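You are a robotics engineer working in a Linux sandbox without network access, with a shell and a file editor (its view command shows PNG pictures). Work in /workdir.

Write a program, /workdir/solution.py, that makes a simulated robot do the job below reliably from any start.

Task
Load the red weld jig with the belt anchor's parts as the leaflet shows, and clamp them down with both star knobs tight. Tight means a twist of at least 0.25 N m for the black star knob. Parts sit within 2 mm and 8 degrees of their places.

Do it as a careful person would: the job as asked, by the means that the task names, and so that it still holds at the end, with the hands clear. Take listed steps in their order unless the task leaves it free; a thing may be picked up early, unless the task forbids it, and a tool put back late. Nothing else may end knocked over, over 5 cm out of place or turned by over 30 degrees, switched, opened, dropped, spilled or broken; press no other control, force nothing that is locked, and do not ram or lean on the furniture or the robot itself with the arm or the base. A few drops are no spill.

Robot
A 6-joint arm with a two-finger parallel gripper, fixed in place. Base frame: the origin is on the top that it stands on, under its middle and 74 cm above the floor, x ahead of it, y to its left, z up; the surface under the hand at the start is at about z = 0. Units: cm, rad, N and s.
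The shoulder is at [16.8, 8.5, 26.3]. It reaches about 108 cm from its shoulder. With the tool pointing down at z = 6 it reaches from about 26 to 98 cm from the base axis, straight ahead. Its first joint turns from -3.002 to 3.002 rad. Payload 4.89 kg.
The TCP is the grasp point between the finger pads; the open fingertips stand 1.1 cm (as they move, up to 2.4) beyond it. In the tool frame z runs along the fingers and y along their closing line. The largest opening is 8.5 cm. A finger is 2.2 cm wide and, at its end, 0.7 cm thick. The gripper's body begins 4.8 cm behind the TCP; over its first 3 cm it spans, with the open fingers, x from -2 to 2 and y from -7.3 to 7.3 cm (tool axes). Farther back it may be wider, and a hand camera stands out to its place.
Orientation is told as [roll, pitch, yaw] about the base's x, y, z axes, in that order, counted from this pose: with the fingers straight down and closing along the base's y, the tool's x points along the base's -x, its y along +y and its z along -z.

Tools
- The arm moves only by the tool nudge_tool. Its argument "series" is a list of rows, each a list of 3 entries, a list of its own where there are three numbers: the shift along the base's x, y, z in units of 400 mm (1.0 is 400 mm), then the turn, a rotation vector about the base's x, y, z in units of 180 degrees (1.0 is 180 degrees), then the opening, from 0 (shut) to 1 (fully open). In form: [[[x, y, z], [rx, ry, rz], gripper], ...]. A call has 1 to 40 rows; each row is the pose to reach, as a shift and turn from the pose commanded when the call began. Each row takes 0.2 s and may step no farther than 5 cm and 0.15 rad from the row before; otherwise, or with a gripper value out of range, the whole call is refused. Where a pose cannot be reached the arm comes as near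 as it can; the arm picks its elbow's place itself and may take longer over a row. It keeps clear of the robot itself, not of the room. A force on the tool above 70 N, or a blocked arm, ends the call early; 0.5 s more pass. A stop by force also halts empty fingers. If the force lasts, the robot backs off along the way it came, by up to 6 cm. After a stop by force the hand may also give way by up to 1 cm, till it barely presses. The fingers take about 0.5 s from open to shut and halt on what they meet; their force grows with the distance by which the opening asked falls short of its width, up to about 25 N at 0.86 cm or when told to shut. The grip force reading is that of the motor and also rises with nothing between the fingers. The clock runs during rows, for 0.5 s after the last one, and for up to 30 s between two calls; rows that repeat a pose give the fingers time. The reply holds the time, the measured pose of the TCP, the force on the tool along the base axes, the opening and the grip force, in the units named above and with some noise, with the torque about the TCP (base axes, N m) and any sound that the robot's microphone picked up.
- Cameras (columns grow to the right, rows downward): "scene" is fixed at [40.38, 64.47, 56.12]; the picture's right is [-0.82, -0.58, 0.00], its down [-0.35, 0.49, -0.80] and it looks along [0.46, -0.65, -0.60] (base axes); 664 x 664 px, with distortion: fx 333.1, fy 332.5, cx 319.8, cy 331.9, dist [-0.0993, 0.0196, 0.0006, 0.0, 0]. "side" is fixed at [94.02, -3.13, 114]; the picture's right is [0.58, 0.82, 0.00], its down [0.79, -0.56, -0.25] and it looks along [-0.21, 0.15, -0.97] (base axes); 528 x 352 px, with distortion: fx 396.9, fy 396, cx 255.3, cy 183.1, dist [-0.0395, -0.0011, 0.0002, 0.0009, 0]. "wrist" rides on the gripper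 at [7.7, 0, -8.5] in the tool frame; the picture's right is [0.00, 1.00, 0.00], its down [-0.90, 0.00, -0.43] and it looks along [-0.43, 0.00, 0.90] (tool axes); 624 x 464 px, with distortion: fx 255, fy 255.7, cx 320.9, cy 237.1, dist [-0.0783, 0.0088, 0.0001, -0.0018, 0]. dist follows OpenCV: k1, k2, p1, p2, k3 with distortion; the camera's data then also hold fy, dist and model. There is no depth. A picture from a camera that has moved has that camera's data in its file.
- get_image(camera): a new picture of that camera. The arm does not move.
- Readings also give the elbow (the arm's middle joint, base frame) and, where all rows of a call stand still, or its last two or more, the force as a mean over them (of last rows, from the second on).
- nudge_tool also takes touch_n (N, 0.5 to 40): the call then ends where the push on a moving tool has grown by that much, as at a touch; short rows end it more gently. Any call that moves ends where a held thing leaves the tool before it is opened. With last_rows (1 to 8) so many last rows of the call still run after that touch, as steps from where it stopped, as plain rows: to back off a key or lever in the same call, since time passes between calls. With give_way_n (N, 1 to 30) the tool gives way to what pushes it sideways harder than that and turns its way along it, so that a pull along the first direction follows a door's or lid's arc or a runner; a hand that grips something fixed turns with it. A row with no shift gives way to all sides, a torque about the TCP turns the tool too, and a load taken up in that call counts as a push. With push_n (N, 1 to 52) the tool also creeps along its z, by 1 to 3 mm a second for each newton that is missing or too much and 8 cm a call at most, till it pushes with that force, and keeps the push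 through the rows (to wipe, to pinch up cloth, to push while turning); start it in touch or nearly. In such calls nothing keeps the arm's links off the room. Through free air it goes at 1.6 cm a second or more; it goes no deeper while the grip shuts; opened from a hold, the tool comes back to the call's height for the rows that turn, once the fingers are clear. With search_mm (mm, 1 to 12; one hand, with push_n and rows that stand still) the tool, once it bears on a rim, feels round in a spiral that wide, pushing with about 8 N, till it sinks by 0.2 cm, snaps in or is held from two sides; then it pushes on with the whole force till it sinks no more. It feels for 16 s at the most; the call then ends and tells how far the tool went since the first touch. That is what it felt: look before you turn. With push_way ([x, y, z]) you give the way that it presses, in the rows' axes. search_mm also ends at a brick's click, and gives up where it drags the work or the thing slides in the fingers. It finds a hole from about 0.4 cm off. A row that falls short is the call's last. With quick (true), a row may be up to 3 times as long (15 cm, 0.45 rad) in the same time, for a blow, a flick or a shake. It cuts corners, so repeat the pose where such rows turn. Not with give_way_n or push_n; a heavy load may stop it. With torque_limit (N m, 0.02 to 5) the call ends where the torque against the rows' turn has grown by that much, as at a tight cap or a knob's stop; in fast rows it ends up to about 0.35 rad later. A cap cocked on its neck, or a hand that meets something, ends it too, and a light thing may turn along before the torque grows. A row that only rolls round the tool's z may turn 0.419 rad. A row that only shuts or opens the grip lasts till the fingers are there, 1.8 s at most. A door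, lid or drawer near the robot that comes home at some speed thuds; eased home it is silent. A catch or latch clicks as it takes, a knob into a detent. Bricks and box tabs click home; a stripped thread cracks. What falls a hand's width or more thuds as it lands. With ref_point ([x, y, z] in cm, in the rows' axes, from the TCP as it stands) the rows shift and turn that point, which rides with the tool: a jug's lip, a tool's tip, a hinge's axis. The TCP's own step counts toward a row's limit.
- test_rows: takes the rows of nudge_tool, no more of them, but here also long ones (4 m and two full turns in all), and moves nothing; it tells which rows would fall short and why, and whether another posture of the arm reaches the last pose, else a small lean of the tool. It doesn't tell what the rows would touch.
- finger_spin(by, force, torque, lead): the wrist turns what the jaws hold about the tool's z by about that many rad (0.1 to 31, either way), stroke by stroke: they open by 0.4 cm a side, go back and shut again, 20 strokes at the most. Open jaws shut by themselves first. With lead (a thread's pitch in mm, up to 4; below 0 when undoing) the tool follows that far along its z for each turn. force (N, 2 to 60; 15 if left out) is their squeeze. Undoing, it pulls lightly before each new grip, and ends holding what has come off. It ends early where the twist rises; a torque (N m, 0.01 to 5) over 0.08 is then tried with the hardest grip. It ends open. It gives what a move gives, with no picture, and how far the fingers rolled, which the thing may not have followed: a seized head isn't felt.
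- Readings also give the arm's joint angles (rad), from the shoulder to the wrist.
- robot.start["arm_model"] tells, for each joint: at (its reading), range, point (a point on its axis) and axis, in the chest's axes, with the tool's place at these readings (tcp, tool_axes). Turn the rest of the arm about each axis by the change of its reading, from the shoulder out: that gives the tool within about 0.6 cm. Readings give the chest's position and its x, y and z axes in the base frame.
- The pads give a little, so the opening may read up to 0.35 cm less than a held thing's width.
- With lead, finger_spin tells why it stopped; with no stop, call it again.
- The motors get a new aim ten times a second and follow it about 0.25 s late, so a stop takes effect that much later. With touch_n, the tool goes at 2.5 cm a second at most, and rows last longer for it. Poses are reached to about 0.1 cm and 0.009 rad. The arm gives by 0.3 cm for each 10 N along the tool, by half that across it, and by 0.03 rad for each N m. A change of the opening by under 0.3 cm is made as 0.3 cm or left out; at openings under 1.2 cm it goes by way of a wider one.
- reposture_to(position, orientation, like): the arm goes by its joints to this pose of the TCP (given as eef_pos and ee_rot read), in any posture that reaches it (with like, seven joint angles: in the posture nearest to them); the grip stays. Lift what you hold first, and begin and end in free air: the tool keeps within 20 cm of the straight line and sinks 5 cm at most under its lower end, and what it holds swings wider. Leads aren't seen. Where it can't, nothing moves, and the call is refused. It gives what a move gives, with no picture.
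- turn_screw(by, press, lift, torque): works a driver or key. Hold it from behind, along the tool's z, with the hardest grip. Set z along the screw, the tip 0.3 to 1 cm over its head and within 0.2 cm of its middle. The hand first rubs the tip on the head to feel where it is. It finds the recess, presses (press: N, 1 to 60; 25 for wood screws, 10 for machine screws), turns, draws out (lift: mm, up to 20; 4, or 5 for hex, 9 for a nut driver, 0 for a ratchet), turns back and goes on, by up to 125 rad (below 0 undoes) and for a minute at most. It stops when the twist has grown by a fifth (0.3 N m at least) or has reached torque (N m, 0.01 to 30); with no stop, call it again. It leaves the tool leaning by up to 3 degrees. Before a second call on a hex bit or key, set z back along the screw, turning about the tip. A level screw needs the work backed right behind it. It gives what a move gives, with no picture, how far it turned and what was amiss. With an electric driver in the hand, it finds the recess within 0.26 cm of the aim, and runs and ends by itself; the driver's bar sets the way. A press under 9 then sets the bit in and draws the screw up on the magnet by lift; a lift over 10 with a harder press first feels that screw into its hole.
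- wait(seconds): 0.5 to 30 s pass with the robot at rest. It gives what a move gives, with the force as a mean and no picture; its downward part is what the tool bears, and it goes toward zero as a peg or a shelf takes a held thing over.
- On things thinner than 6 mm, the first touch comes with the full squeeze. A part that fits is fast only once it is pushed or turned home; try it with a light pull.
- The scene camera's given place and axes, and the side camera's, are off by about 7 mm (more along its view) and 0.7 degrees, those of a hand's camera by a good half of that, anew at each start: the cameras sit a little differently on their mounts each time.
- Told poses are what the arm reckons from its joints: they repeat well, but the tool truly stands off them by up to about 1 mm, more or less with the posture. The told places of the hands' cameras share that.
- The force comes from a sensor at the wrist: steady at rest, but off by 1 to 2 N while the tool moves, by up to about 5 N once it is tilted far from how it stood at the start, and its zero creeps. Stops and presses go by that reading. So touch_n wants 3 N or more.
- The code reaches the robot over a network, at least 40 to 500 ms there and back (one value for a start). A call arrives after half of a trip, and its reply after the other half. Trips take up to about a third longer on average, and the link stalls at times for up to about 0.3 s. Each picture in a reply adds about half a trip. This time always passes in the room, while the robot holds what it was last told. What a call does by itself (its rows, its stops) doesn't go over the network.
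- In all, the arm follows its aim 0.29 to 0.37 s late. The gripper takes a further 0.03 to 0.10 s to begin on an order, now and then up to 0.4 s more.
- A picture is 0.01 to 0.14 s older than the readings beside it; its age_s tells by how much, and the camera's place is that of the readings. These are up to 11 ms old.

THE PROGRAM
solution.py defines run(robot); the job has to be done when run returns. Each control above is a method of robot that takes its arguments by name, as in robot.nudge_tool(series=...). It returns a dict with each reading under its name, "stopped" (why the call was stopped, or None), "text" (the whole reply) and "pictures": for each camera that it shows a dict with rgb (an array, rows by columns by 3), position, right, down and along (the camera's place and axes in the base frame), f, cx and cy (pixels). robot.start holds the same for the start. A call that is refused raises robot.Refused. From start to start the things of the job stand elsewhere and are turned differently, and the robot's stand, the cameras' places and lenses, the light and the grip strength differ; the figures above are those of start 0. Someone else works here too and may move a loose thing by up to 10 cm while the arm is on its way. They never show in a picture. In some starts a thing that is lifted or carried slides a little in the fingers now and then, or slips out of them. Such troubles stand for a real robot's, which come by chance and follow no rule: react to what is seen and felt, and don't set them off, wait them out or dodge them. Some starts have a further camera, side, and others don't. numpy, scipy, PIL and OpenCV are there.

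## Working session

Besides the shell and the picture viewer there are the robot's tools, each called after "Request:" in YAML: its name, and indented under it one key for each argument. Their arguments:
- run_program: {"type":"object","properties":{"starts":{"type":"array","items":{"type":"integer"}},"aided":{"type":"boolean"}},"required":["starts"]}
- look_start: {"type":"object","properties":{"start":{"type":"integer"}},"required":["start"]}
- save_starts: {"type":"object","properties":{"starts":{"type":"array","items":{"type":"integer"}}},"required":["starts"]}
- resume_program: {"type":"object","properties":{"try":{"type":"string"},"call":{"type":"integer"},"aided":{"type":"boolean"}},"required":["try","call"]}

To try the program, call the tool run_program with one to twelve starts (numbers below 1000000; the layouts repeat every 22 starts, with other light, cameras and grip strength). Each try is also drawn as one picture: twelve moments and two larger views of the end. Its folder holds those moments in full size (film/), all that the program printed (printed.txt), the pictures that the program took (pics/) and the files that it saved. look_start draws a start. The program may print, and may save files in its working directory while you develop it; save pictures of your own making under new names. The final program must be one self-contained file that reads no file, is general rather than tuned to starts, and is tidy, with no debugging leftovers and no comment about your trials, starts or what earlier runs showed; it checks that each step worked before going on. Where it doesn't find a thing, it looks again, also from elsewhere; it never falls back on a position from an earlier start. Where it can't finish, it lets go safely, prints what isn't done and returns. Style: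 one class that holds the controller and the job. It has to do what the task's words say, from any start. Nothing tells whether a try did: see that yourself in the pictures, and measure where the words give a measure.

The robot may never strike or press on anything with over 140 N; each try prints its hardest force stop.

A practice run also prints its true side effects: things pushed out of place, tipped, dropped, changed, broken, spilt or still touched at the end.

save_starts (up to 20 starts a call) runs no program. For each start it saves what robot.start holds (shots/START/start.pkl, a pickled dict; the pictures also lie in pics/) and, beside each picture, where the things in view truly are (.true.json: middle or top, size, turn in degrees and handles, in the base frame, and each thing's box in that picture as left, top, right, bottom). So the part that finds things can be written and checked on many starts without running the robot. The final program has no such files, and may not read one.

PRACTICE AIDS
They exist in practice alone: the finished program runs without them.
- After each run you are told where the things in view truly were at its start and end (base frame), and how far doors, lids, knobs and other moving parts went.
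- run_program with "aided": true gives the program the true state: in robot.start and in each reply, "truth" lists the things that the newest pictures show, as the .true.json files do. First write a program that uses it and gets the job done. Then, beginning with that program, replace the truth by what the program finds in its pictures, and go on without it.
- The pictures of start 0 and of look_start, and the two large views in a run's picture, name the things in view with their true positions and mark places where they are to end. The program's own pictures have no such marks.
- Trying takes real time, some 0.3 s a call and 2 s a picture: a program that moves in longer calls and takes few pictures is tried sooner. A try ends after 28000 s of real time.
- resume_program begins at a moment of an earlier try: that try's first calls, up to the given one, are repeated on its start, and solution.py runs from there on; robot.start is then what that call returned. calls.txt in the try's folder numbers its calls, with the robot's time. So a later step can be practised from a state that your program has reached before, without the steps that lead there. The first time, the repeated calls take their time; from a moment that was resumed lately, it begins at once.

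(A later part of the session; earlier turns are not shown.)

View /workdir/v/side0.png

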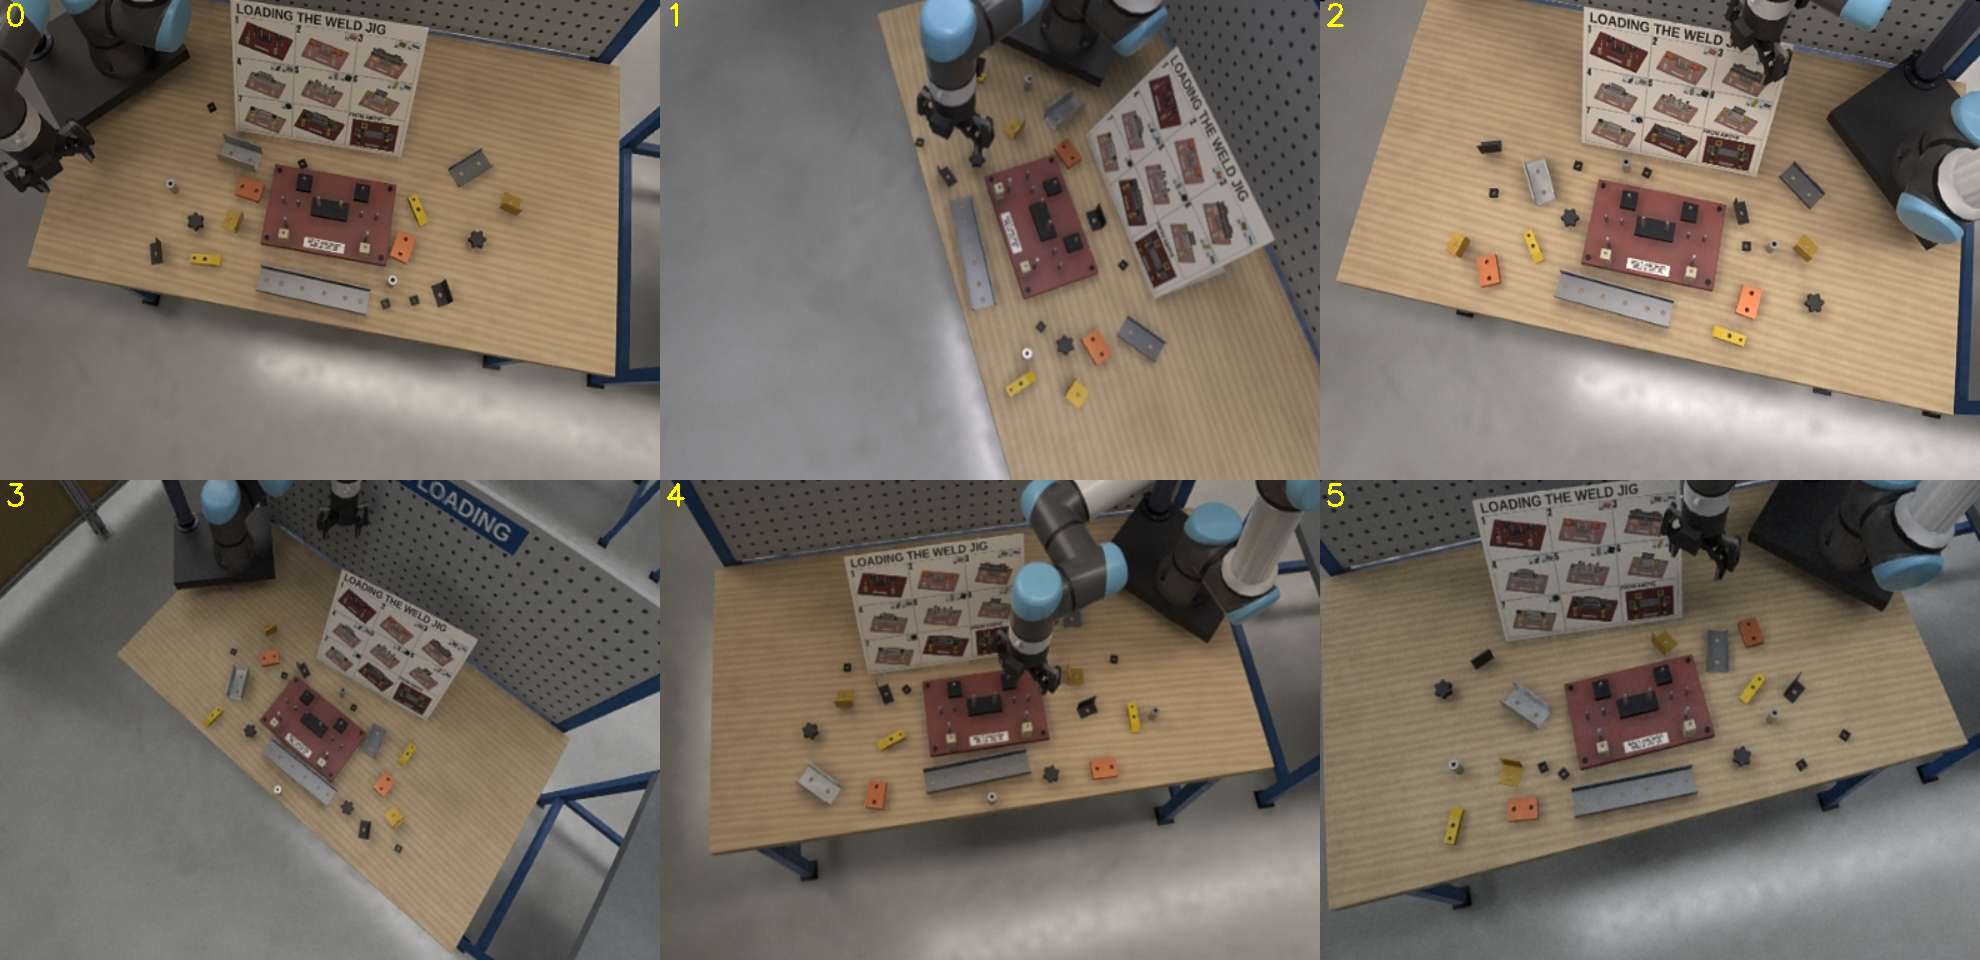

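View /workdir/v/scene0.png

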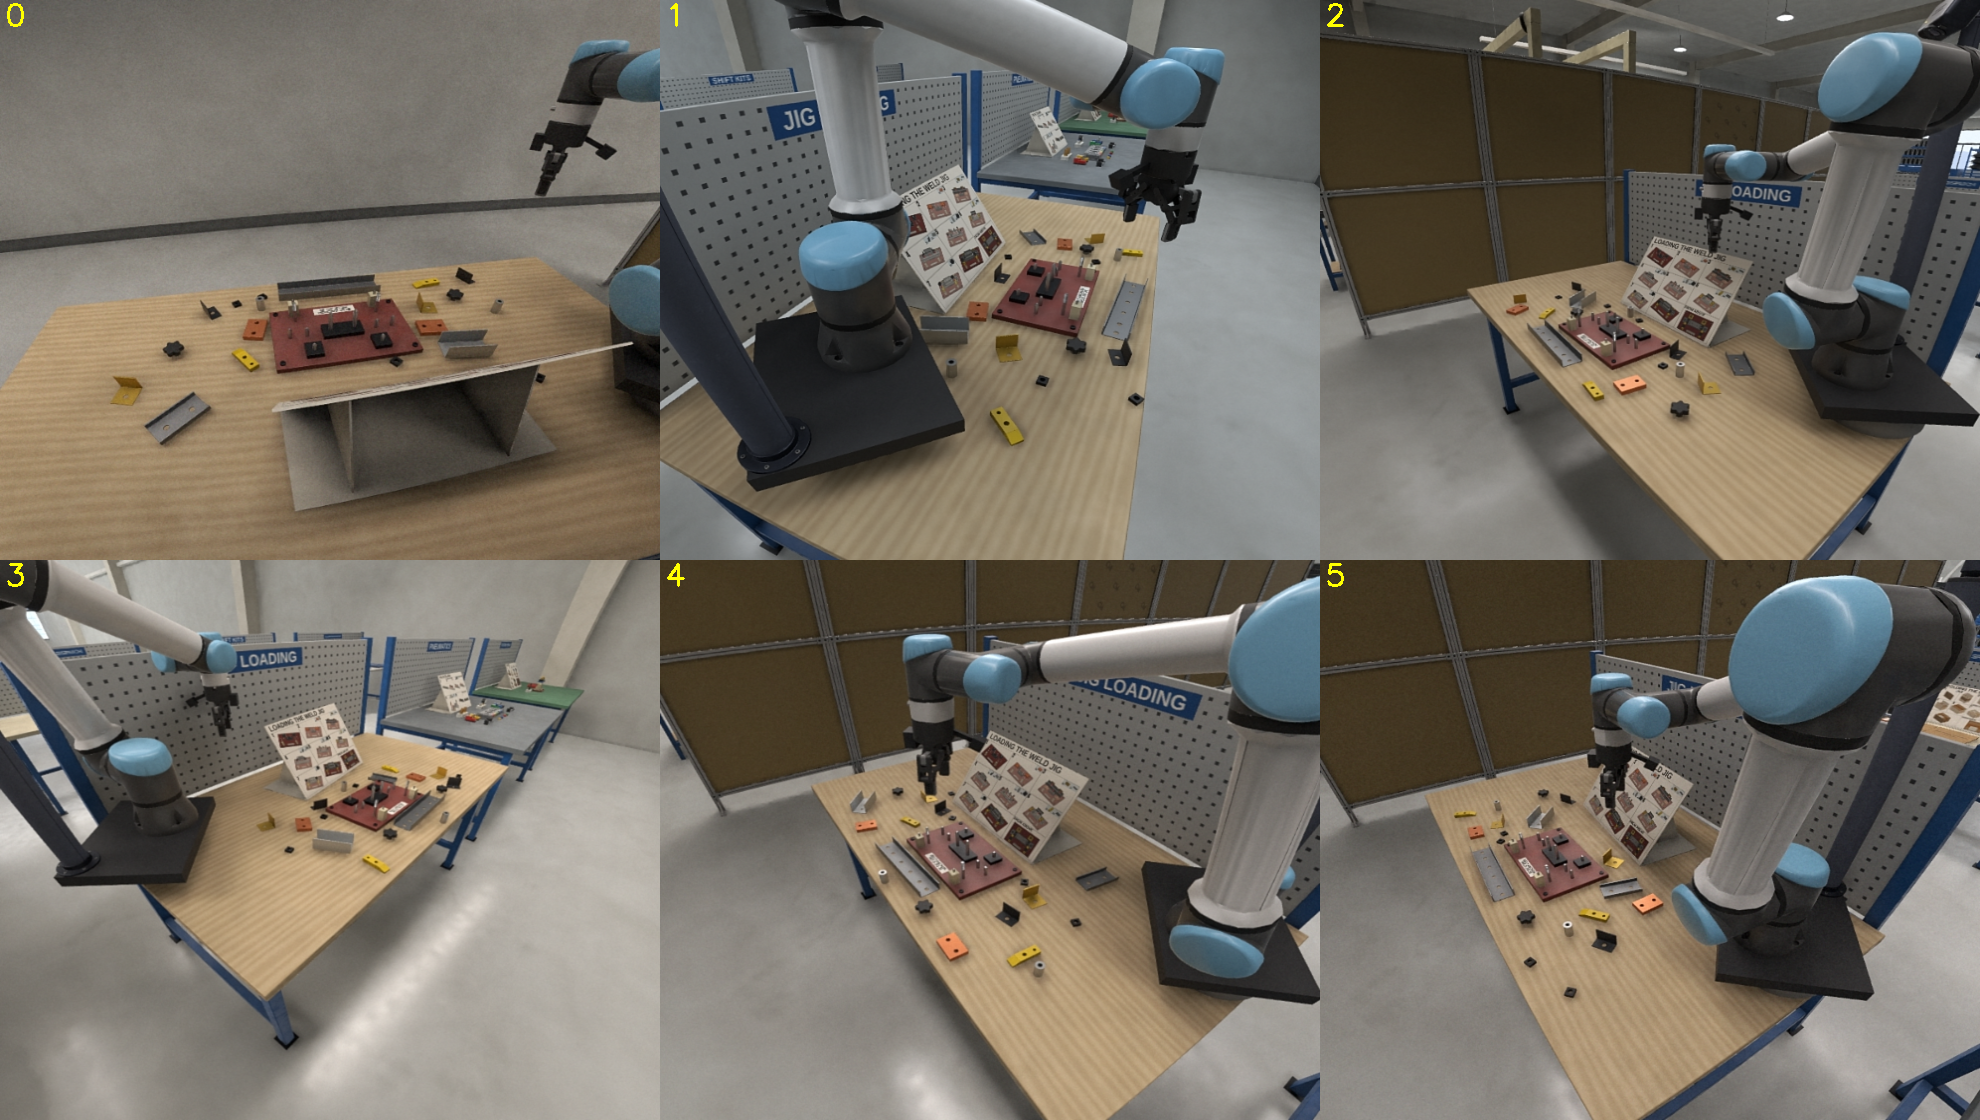

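View /workdir/v/side1.png

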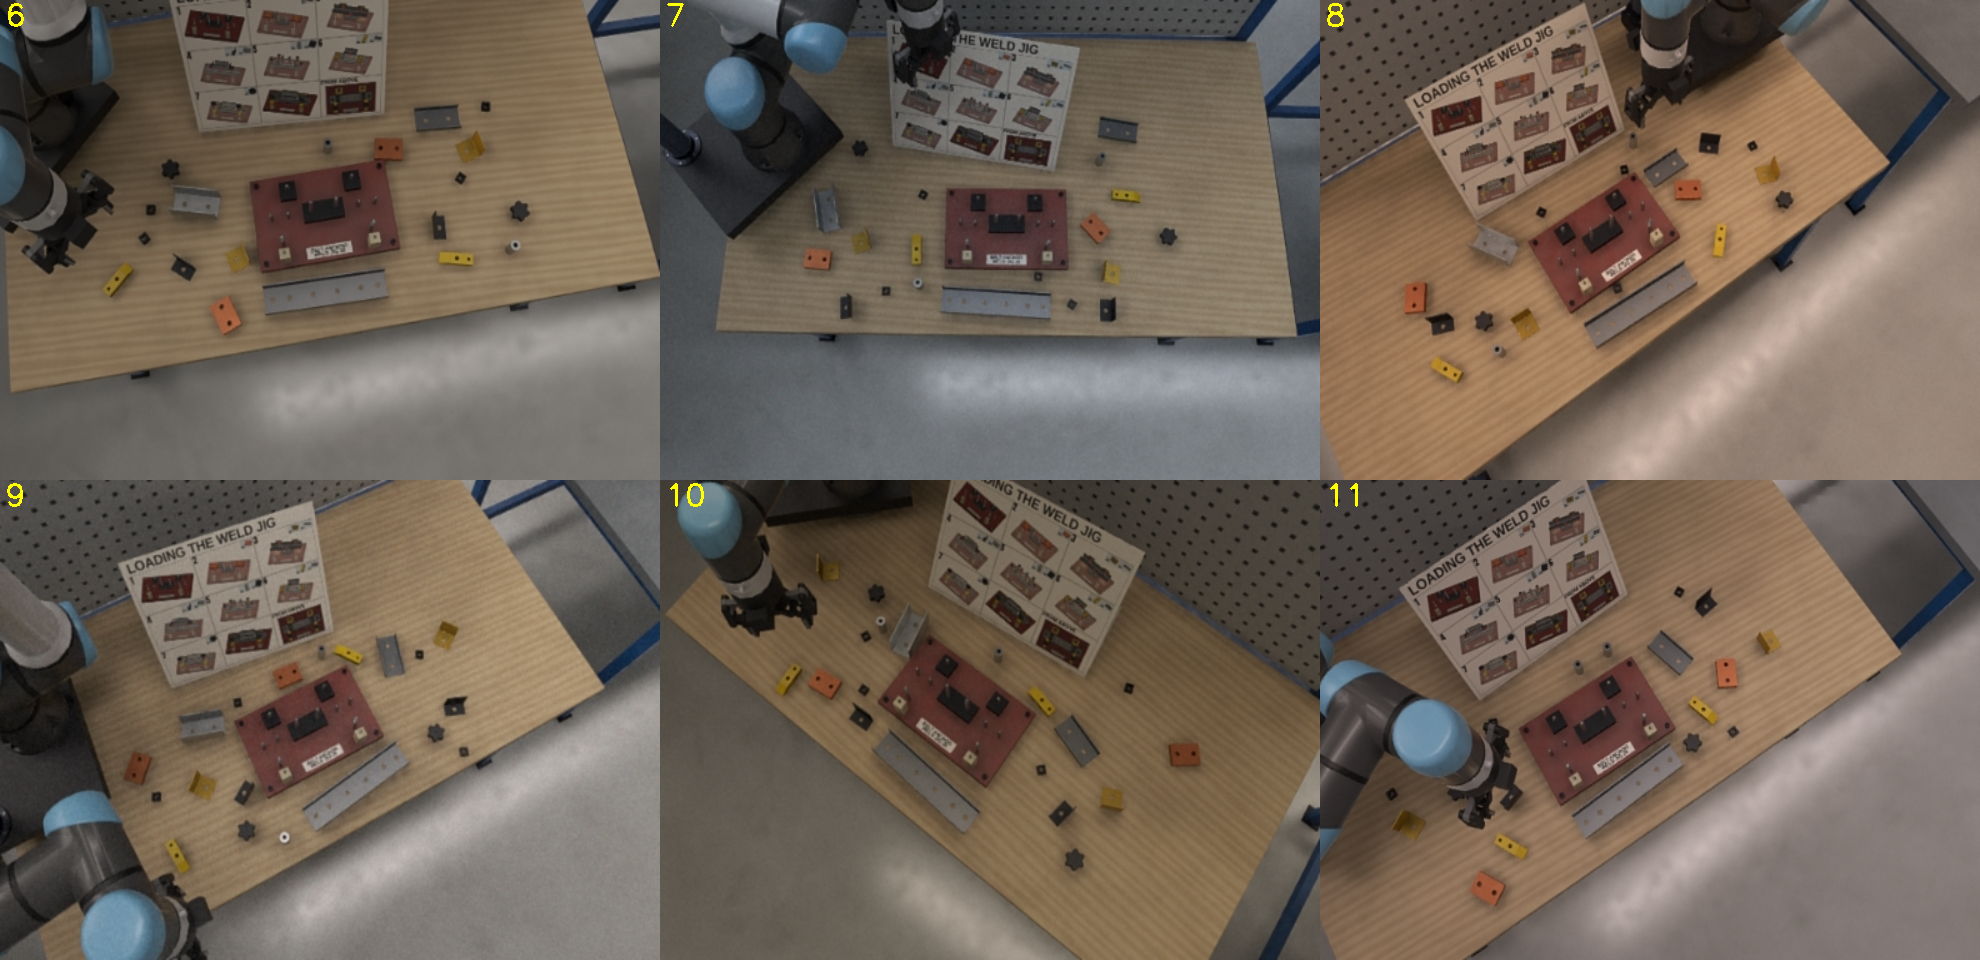

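View /workdir/v/side2.png

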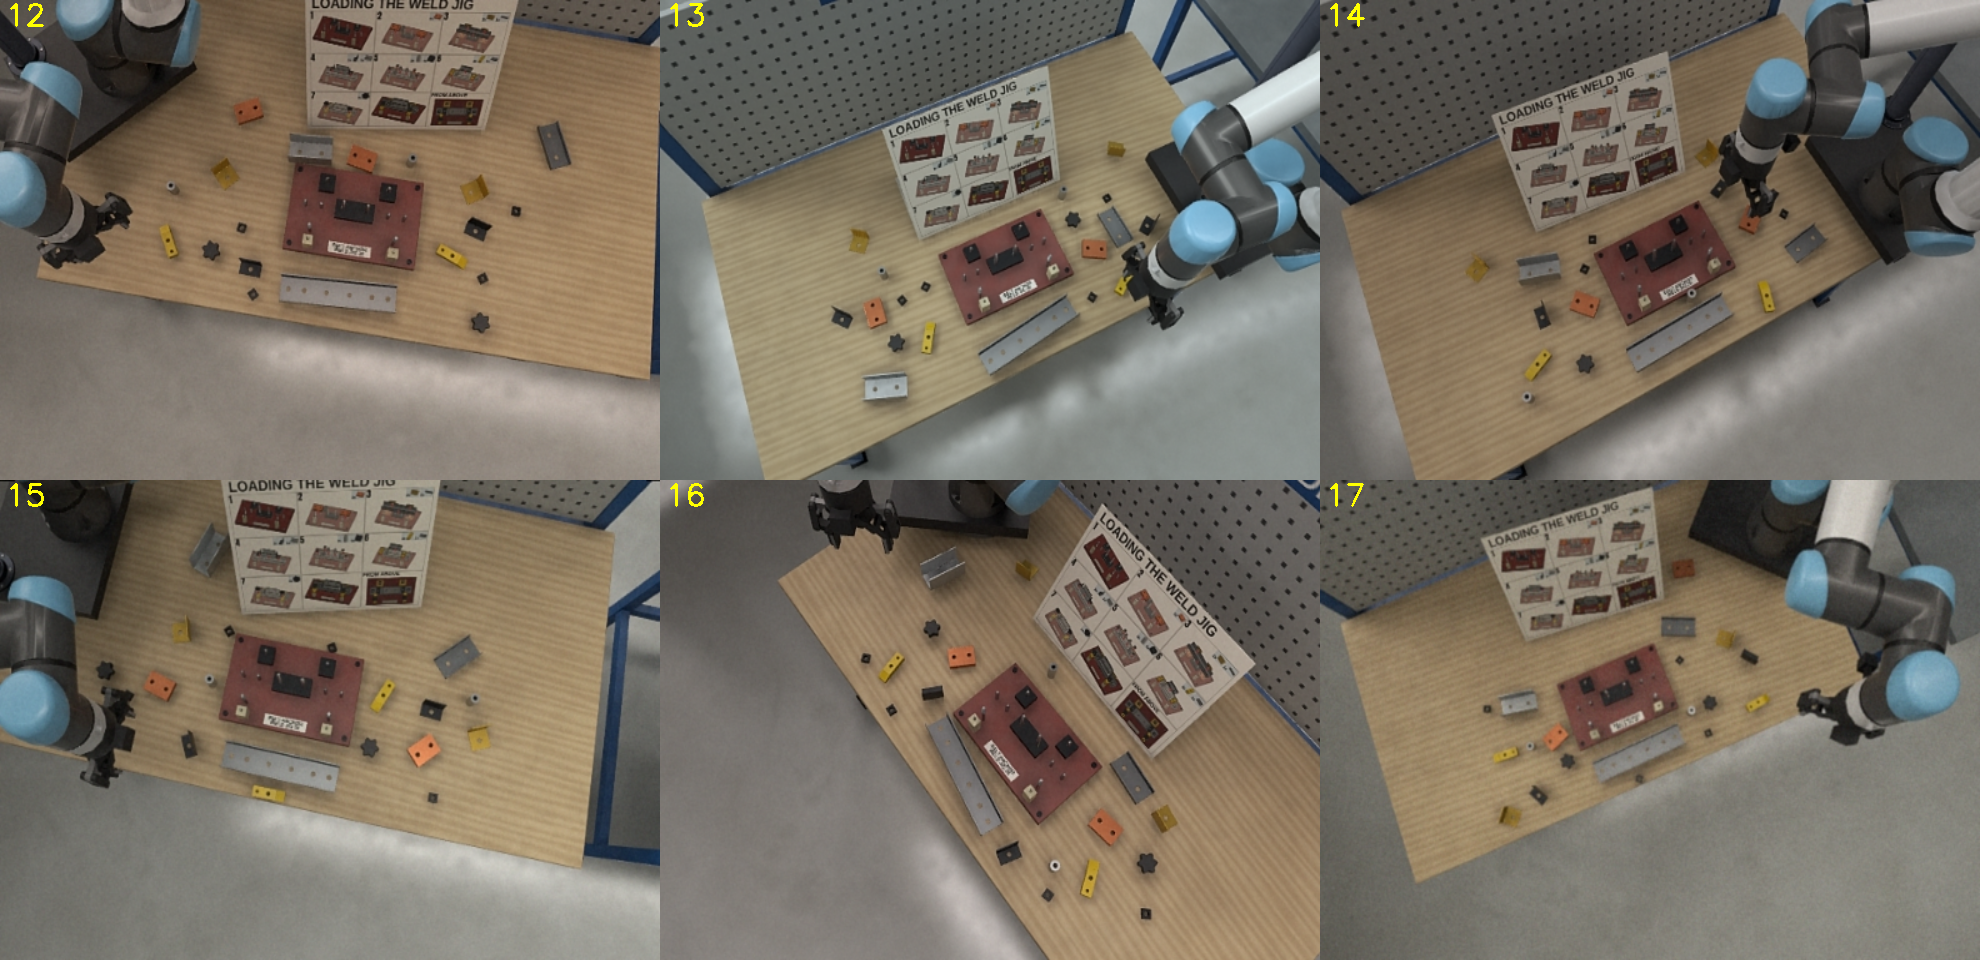

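View /workdir/v/side3.png

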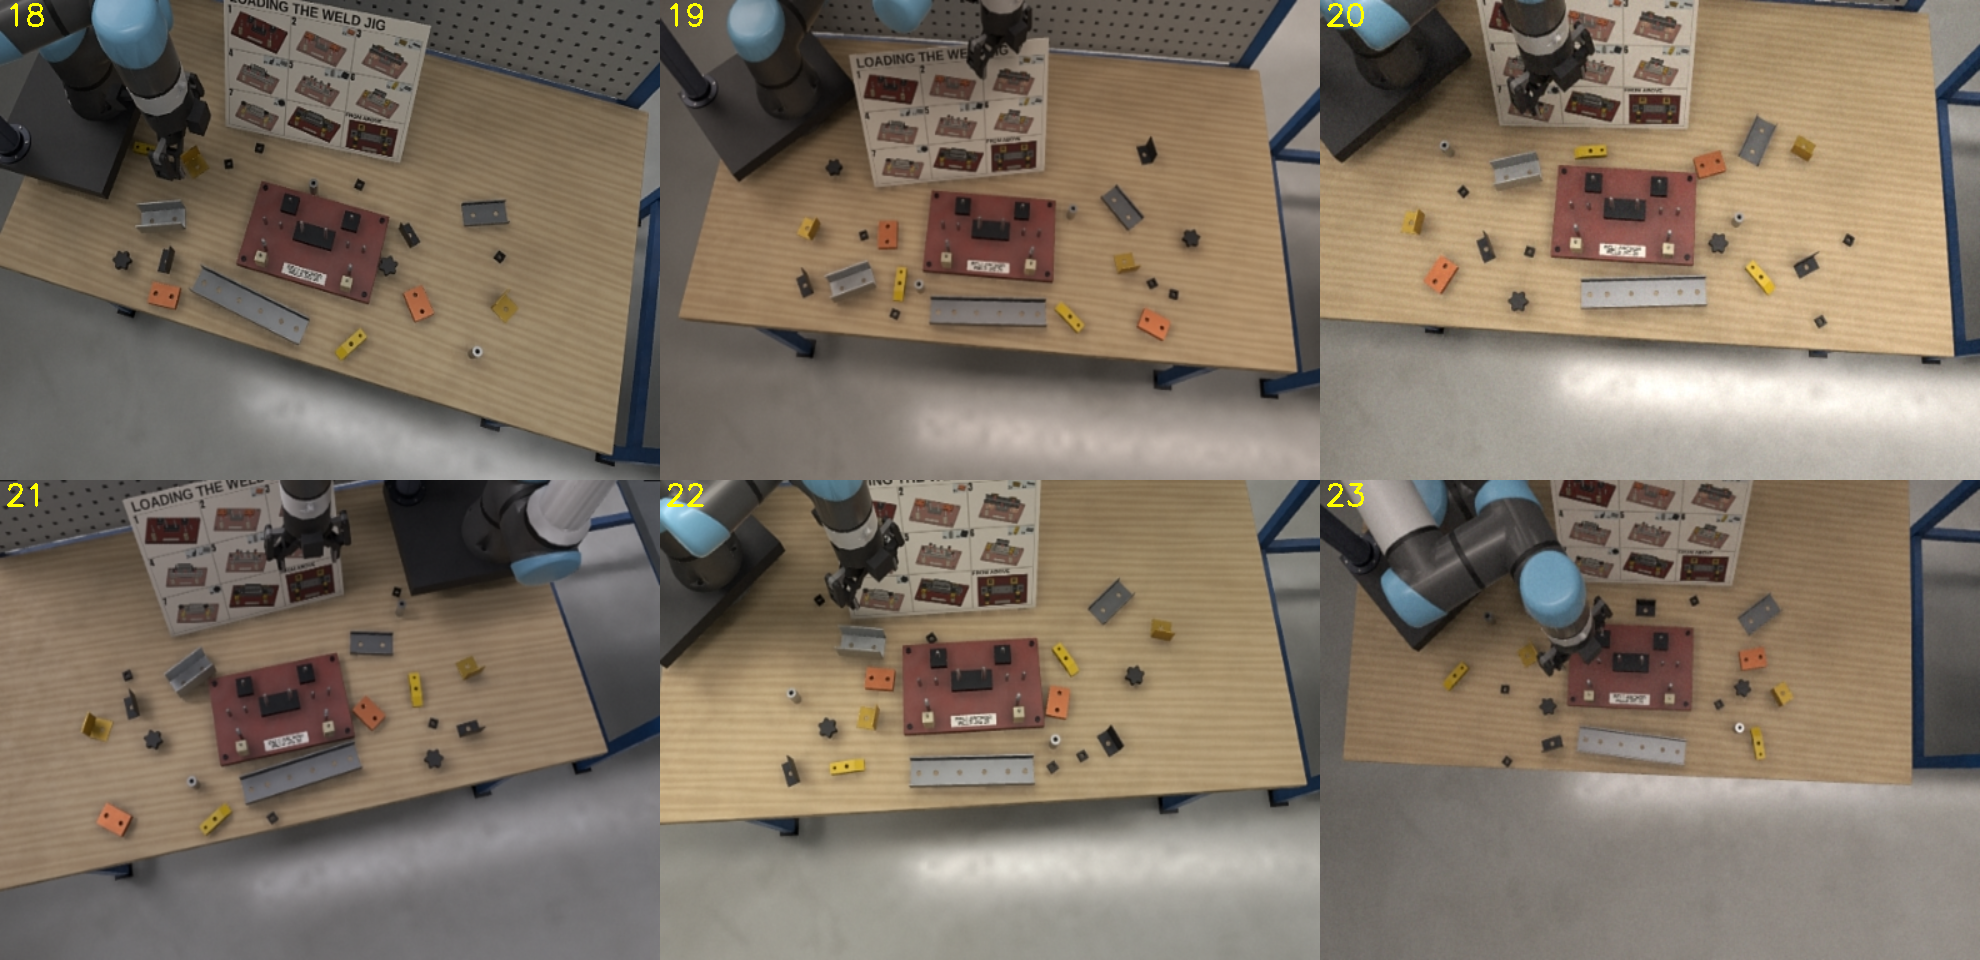

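```bash
cd /workdir; mkdir -p dev; cat > dev/util.py <<'E'
import numpy as np, cv2, json, pickle
def cam_json(p):
    d=json.load(open(p)); 
    for k in ('position','right','down','along','dist'): d[k]=np.array(d[k],float)
    return d
def K(c): return np.array([[c['f'],0,c['cx']],[0,c.get('fy',c['f']),c['cy']],[0,0,1.]])
def Rm(c): return np.array([c['right'],c['down'],c['along']])
def ray(c,uv):
    n=cv2.undistortPointsIter(np.array(uv,float).reshape(-1,1,2),K(c),np.array(c['dist'],float),None,None,(3,30,1e-9)).reshape(-1,2)
    return np.c_[n,np.ones(len(n))]@Rm(c)
def onz(c,uv,z):
    r=ray(c,uv); return c['position']+r*((z-c['position'][2])/r[:,2])[:,None]
def proj(c,P):
    q=(np.array(P,float).reshape(-1,3)-c['position'])@Rm(c).T
    return cv2.projectPoints(q,np.zeros(3),np.zeros(3),K(c),np.array(c['dist'],float))[0].reshape(-1,2)
def tri(obs):
    A=np.zeros((3,3));b=np.zeros(3)
    for c,uv in obs:
        r=ray(c,uv)[0];r/=np.linalg.norm(r);M=np.eye(3)-np.outer(r,r);A+=M;b+=M@c['position']
    return np.linalg.solve(A,b)
E
cd dev; python3 -c "
from util import *
s=cam_json('../shots/0/pics/000_side.json');c=cam_json('../shots/0/pics/000_scene.json')
print(onz(s,[(190,103),(322,114)],0))
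print(tri([(s,(342,20)),(c,(275,484))]),tri([(s,(187,2)),(c,(636,407))]))
print(onz(s,[(221,121),(317,131),(311,194),(209,180)],1.2))
"
```

```text
[[36.61402712 12.43664944  0.        ]
 [63.61057873 43.94356791  0.        ]]
[52.7772251  53.88394191 26.11094003] [23.96733208 23.93531909 26.71293773]
[[47.84888057 16.74132651  1.2       ]
 [67.49929726 38.7386979   1.2       ]
 [82.11984748 25.24571928  1.2       ]
 [61.36284981  3.32850266  1.2       ]]
```

```bash
cd /workdir; cat > dev/base.py <<'E'
import numpy as np, cv2, pickle, time
from scipy.spatial.transform import Rotation as Rot
R0=np.diag([-1.,1.,-1.])
def rz(a): return Rot.from_rotvec([0,0,a]).as_matrix()
class B:
    def __init__(s,robot):
        s.r=robot; s.last=robot.start; s.g=1.0; s.n=0
        s.sync()
    def pose(s):
        return np.array(s.last['eef_pos'],float), Rot.from_euler('xyz',s.last['ee_rot']).as_matrix()@R0
    def sync(s): s.p,s.R=s.pose()
    def rows(s,p,R,g,step=4.5,astep=0.14,hold=0):
        d=np.array(p,float)-s.p; rv=Rot.from_matrix(R@s.R.T).as_rotvec()
        n=int(max(1,np.ceil(np.linalg.norm(d)/step),np.ceil(np.linalg.norm(rv)/astep)))
        rows=[[(d*k/n/40).tolist(),(rv*k/n/np.pi).tolist(),g] for k in range(1,n+1)]
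        return rows+[rows[-1]]*hold
    def go(s,p,R=None,g=None,step=4.5,astep=0.14,hold=0,**kw):
        R=s.R if R is None else R
        if g is not None: s.g=g
        s.last=s.r.nudge_tool(series=s.rows(p,R,s.g,step,astep,hold),**kw)
        if s.last['stopped']: print('STOP',s.last['stopped']); s.sync()
        else: s.p,s.R=np.array(p,float),R
        return s.last
    def pic(s,name=None,cam='wrist'):
        r=s.r.get_image(camera=cam); p=r['pictures'][cam]
        p=dict(p); p['eef']=s.pose()
        if name: pickle.dump(p,open(name+'.pkl','wb'))
        return p
    def cam_pose(s,pos,along,down):
        along=np.array(along,float);along/=np.linalg.norm(along)
        down=np.array(down,float);down-=along*(down@along);down/=np.linalg.norm(down)
        right=np.cross(down,along)
        C=np.array([right,down,along]).T
        T=np.array([[0,1,0],[-.9029,0,-.4298],[-.4298,0,.9029]]).T
        R=Rot.from_matrix(C@T.T).as_matrix()
        return np.array(pos)-R@np.array([7.7,0,-8.5]),R
E
cat dev/base.py > solution.py; cat >> solution.py <<'E'
def run(robot):
    b=B(robot)
    print([m for m in dir(robot) if not m.startswith('_')])
    bl=np.array([36.6,12.4,0]);br=np.array([63.6,43.9,0]);tl=np.array([24,23.9,26.7]);tr=np.array([52.8,53.9,26.1])
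    u=(br-bl+tr-tl)/2; v=(tl-bl+tr-br)/2; n=np.cross(u,v); n/=np.linalg.norm(n); print(n)
    c=(bl+br+tl+tr)/4
    p,R=b.cam_pose(c+30*n,-n,-v)
    print(p,R)
    print(robot.test_rows(series=b.rows(p,R,1.0)[-1:])['text'])
    r=b.go(p,R); print(r['text']); print(r.keys(), r['pictures'].keys())
    b.pic('all')
    for j,fv in enumerate((0.72,0.45,0.2)):
        for i,fu in enumerate((0.17,0.5,0.83)):
            t=bl+u*fu+v*fv
            p,R=b.cam_pose(t+16*n+np.array([0,0,1.5 if j==2 else 0]),-n,-v)
            r=b.go(p,R,hold=1); print(p,r['eef_pos'],r['joint angles'])
            b.pic(f'c{j}{i}')
E
```

```text
(no output)
```

Request:
run_program:
  starts: [0]
  aided: true

```text
start 0: the program ran to its end; ended at 28 s after 21 calls; force stops 3, the hardest at 70 N; side effects: none; picture: runs/003_start0/film.png
truly, at the start (base frame, cm): long channel middle [76.2, 7.5, 1.4], turned 43.0 degrees; deep doubler middle [40.2, 10.6, 2.1], turned 37.0 degrees; shallow closing plate middle [75.6, 55.5, 0.7], turned 85.0 degrees; copper backing block middle [48.5, 8.0, 0.7], turned 38.0 degrees; black bulkhead middle [47.6, -18.4, 2.0], turned -25.0 degrees; gold angle bracket middle [52.1, 0.5, 2.0], turned -57.0 degrees; crush tube middle [37.5, -7.1, 2.0], turned 176.0 degrees; square weld nut middle [25.3, 11.4, 0.4], turned -98.0 degrees; square weld nut middle [50.7, 22.1, 0.4], turned 168.0 degrees; yellow strap clamp middle [56.0, -9.4, 0.7], turned -40.0 degrees; copper backing block middle [80.7, 30.3, 0.7], turned -59.0 degrees; black bulkhead middle [94.0, 31.2, 2.0], turned -18.0 degrees; gold angle bracket middle [87.9, 58.2, 2.0], turned -150.0 degrees; crush tube middle [85.3, 23.2, 2.0], turned 111.0 degrees; square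 weld nut middle [88.2, 19.5, 0.4], turned 166.0 degrees; square weld nut middle [91.5, 25.4, 0.4], turned 71.0 degrees
truly, at the end (base frame, cm): long channel middle [76.2, 7.5, 1.4], turned 43.0 degrees; deep doubler middle [40.2, 10.6, 2.1], turned 37.0 degrees; shallow closing plate middle [75.6, 55.5, 0.7], turned 85.0 degrees; copper backing block middle [48.5, 8.0, 0.7], turned 38.0 degrees; black bulkhead middle [47.6, -18.4, 2.0], turned -25.0 degrees; gold angle bracket middle [52.1, 0.5, 2.0], turned -57.0 degrees; crush tube middle [37.5, -7.1, 2.0], turned 176.0 degrees; square weld nut middle [25.3, 11.4, 0.4], turned -98.0 degrees; square weld nut middle [50.7, 22.1, 0.4], turned 168.0 degrees; yellow strap clamp middle [56.0, -9.4, 0.7], turned -40.0 degrees; copper backing block middle [80.7, 30.3, 0.7], turned -59.0 degrees; black bulkhead middle [94.0, 31.2, 2.0], turned -18.0 degrees; gold angle bracket middle [87.9, 58.2, 2.0], turned -150.0 degrees; crush tube middle [85.3, 23.2, 2.0], turned 111.0 degrees; square weld nut middle [88.2, 19.5, 0.4], turned 166.0 degrees; square weld nut middle [91.5, 25.4, 0.4], turned 71.0 degrees
['Refused', 'start']
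[ 0.63704316 -0.57296953  0.5156374 ]
[57.6165106  21.47860785 20.17852988] [[-0.06904553  0.67081451 -0.7384041 ]
 [ 0.06874651  0.74161035  0.66729904]
 [ 0.995242   -0.00468869 -0.09732104]]
every row is in reach
t: 4.5
eef_pos: [57.62, 21.42, 20.16]
ee_rot: [-0.063, 1.469, -0.794]
ft_force: [0.5, 3.5, 0.6]
ft_torque: [-0.12, -0.06, 0.47]
finger_gap: 8.51
finger_force: 0.0
joint angles: [-0.117, 0.908, 0.0, 1.197, 0.656, 0.96, 0.077]
elbow: [39.3, -3.2, 52.51]
joints allow a turn about the tool's z of: [2.967, -3.142]
chest position: [0.02, -0.0, 26.27]
chest axes: [[1.0, 0.0, 0.0], [0.0, 1.0, 0.0], [0.0, 0.0, 1.0]]
dict_keys(['stopped', 'text', 't', 'eef_pos', 'ee_rot', 'ft_force', 'ft_torque', 'finger_gap', 'finger_force', 'joint angles', 'elbow', "joints allow a turn about the tool's z of", 'chest position', 'chest axes', 'truth', 'pictures']) dict_keys([])
[37.36690634 21.34268124 18.71660625] [37.37, 21.31, 18.76] [-0.169, 0.562, 0.0, 1.925, 1.033, 1.011, 0.068]
[46.57390634 31.49018124 18.61760625] [46.6, 31.46, 18.67] [0.033, 0.744, 0.0, 1.571, 0.88, 0.81, 0.101]
[55.78090634 41.63768124 18.51860625] [55.81, 41.6, 18.54] [0.173, 0.981, 0.0, 1.101, 0.668, 0.67, 0.133]
[40.52590634 18.44018124 11.58860625] [40.52, 18.41, 11.66] [-0.215, 0.752, 0.0, 1.838, 1.129, 1.052, 0.061]
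[49.73290634 28.58768124 11.48960625] [49.77, 28.49, 11.5] [-0.016, 0.906, 0.0, 1.485, 0.951, 0.859, 0.091]
[58.93990634 38.73518124 11.39060625] [58.99, 38.74, 11.45] [0.127, 1.129, 0.0, 0.998, 0.709, 0.716, 0.12]
STOP stopped in row 4: the force on the tool passed its limit at 70 N (the readings are from after the stop); the commanded pose is now the measured one
[43.45090634 15.75268124  6.48860625] [55.54, 33.6, 10.55] [0.063, 1.038, 0.0, 1.216, 0.84, 0.791, 0.108]
STOP stopped in row 3: the force on the tool passed its limit at 70 N (the readings are from after the stop); the commanded pose is now the measured one
[52.65790634 25.90018124  6.38960625] [55.07, 32.61, 10.31] [0.059, 1.019, 0.0, 1.237, 0.887, 0.836, 0.122]
STOP stopped in row 3: the force on the tool passed its limit at 70 N (the readings are from after the stop); the commanded pose is now the measured one
[61.86490634 36.04768124  6.29060625] [57.39, 33.8, 9.46] [0.068, 1.075, 0.0, 1.148, 0.853, 0.799, 0.159]
```

```bash
cd /workdir; ls runs/003_start0 runs/003_start0/*/; cat runs/003_start0/calls.txt | head -30
```

```text
runs/003_start0:
all.pkl
c00.pkl
c01.pkl
c02.pkl
c10.pkl
c11.pkl
c12.pkl
c20.pkl
c21.pkl
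c22.pkl
calls.txt
film
film.png
pics
printed.txt
solution.py

runs/003_start0/film/:
00_0s.png
01_0s.png
02_7s.png
03_7s.png
04_12s.png
05_12s.png
06_18s.png
07_18s.png
08_23s.png
09_23s.png
10_28s.png
11_28s.png

runs/003_start0/pics/:
000_scene.json
000_scene.png
000_side.json
000_side.png
000_wrist.json
000_wrist.png
003_wrist.json
003_wrist.png
006_wrist.json
006_wrist.png
008_wrist.json
008_wrist.png
011_wrist.json
011_wrist.png
013_wrist.json
013_wrist.png
016_wrist.json
016_wrist.png
018_wrist.json
018_wrist.png
020_wrist.json
020_wrist.png
023_wrist.json
023_wrist.png
025_wrist.json
025_wrist.png
1 0.2 s test_rows
2 4.5 s nudge_tool
3 4.9 s get_image
4 7.3 s nudge_tool
5 7.7 s get_image
6 9.9 s nudge_tool
7 10.3 s get_image
8 12.5 s nudge_tool
9 12.9 s get_image
10 15.7 s nudge_tool
11 16.1 s get_image
12 18.3 s nudge_tool
13 18.6 s get_image
14 20.9 s nudge_tool
15 21.2 s get_image
16 23.0 s nudge_tool
17 23.4 s get_image
18 24.9 s nudge_tool
19 25.3 s get_image
20 26.9 s nudge_tool
21 27.2 s get_image
```

View /workdir/runs/003_start0/film.png

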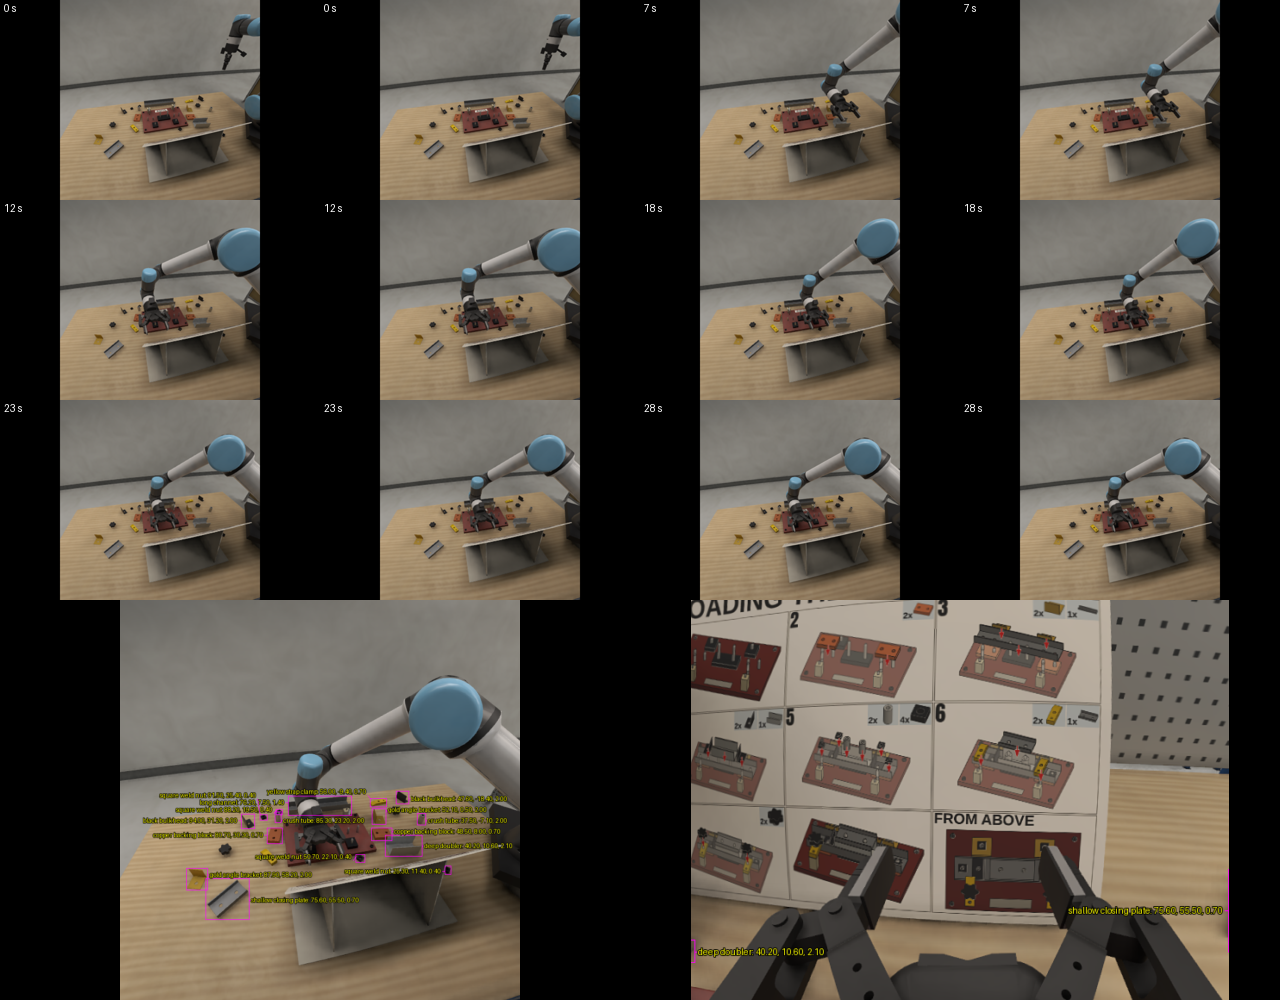

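```bash
cd /workdir; python3 -c "
import pickle,cv2,numpy as np
ims=[]
for n in ['c00','c01','c02','c10','c11','c12']:
    p=pickle.load(open(f'runs/003_start0/{n}.pkl','rb'))['rgb']
    ims.append(cv2.resize(p[110:330,190:450],None,fx=2.6,fy=2.6,interpolation=cv2.INTER_CUBIC))
cv2.imwrite('v/a.png',np.vstack([np.hstack(ims[:3]),np.hstack(ims[3:])])[...,::-1])
"
```

```text
(no output)
```

View /workdir/v/a.png

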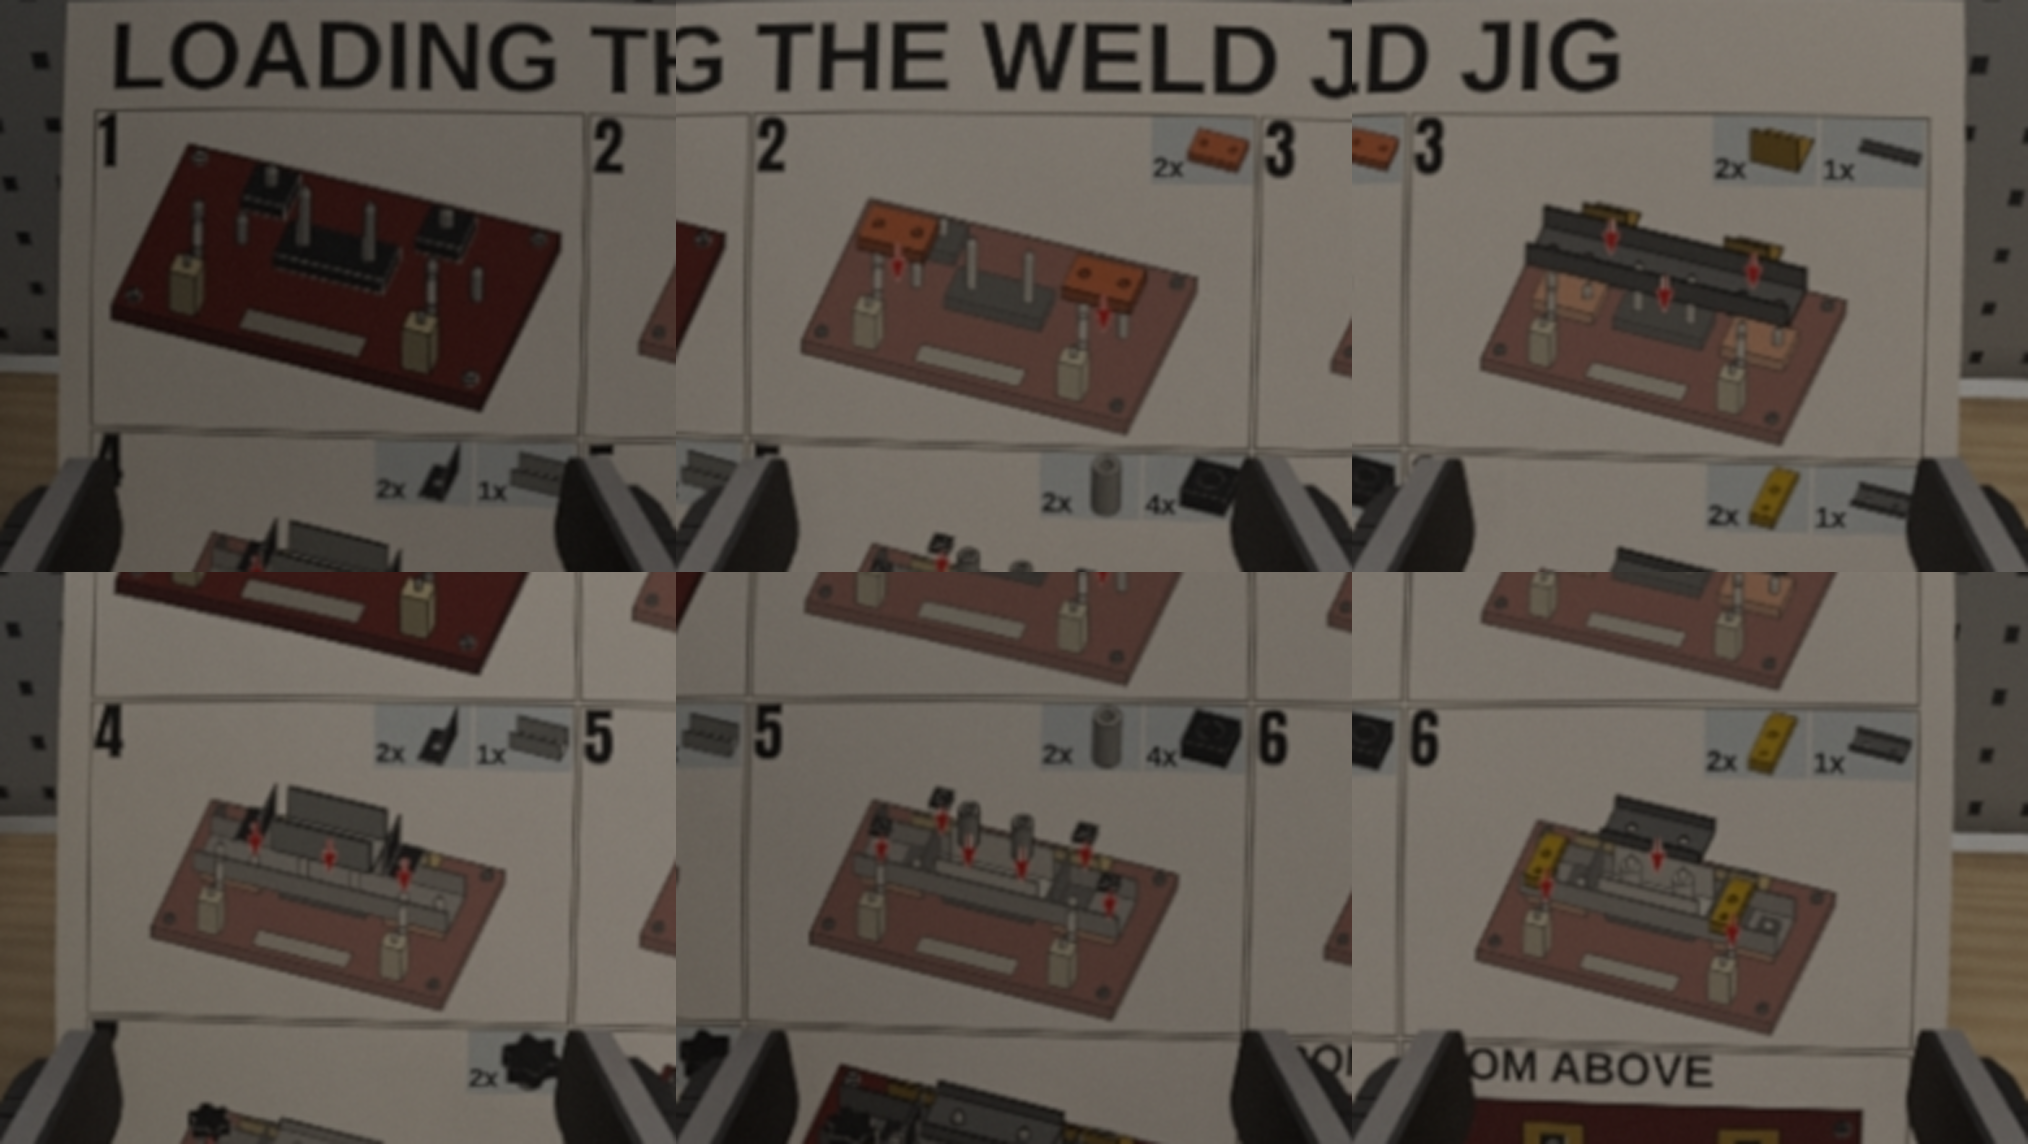

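```bash
cd /workdir/dev; python3 -c "
from util import *
P=[pickle.load(open(f'../runs/003_start0/{n}.pkl','rb')) for n in ['c00','c01','c02','c10','c11','c12']]
s=cv2.SIFT_create(); F=[s.detectAndCompute(cv2.cvtColor(p['rgb'],cv2.COLOR_RGB2GRAY),None) for p in P]
X=[]
for a,b in [(0,1),(1,2),(3,4),(4,5),(0,3),(1,4),(2,5)]:
    for m,n in cv2.BFMatcher().knnMatch(F[a][1],F[b][1],k=2):
        if m.distance<.6*n.distance:
            ua,ub=F[a][0][m.queryIdx].pt,F[b][0][m.trainIdx].pt
            x=tri([(P[a],ua),(P[b],ub)])
            if np.linalg.norm(proj(P[a],x)-ua)<1.5 and abs((x-[44.25,33.5,13.2])@[ 0.637,-0.573,0.5156])<2.5: X.append(x)
X=np.array(X)
for it in range(5):
    c=X.mean(0);n=np.linalg.svd(X-c)[2][2];d=(X-c)@n;print(len(X),c,n,d.std());X=X[abs(d)<2*d.std()]
print((c-[44.25,33.5,13.2])@n)
for p in P: print(p['position'],p['eef'][0])
"
```

```text
1472 [40.83187182 36.24788    19.01049428] [ 0.62022125 -0.60613342  0.49792357] 0.07310425813438579
1441 [40.86079777 36.25271611 18.98515028] [ 0.62023656 -0.6062302   0.49778665] 0.051378788448057384
1385 [40.85447639 36.24781528 18.98785549] [ 0.62022395 -0.60632695  0.49768452] 0.04655889976292451
1339 [40.8519994  36.19680571 18.92820505] [ 0.62013411 -0.60632493  0.49779892] 0.043745712638196765
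1311 [40.7992852  36.17126143 18.96278362] [ 0.62004679 -0.60633856  0.49789108] 0.04218012564759716
-0.8900548786292416
[43.14 16.18 27.26] [37.37 21.31 18.76]
[52.39 26.33 27.2 ] [46.6  31.46 18.67]
[61.6  36.47 27.08] [55.81 41.6  18.54]
[46.35 13.23 20.18] [40.52 18.41 11.66]
[55.56 23.37 20.01] [49.77 28.49 11.5 ]
[64.79 33.58 19.97] [58.99 38.74 11.45]
```

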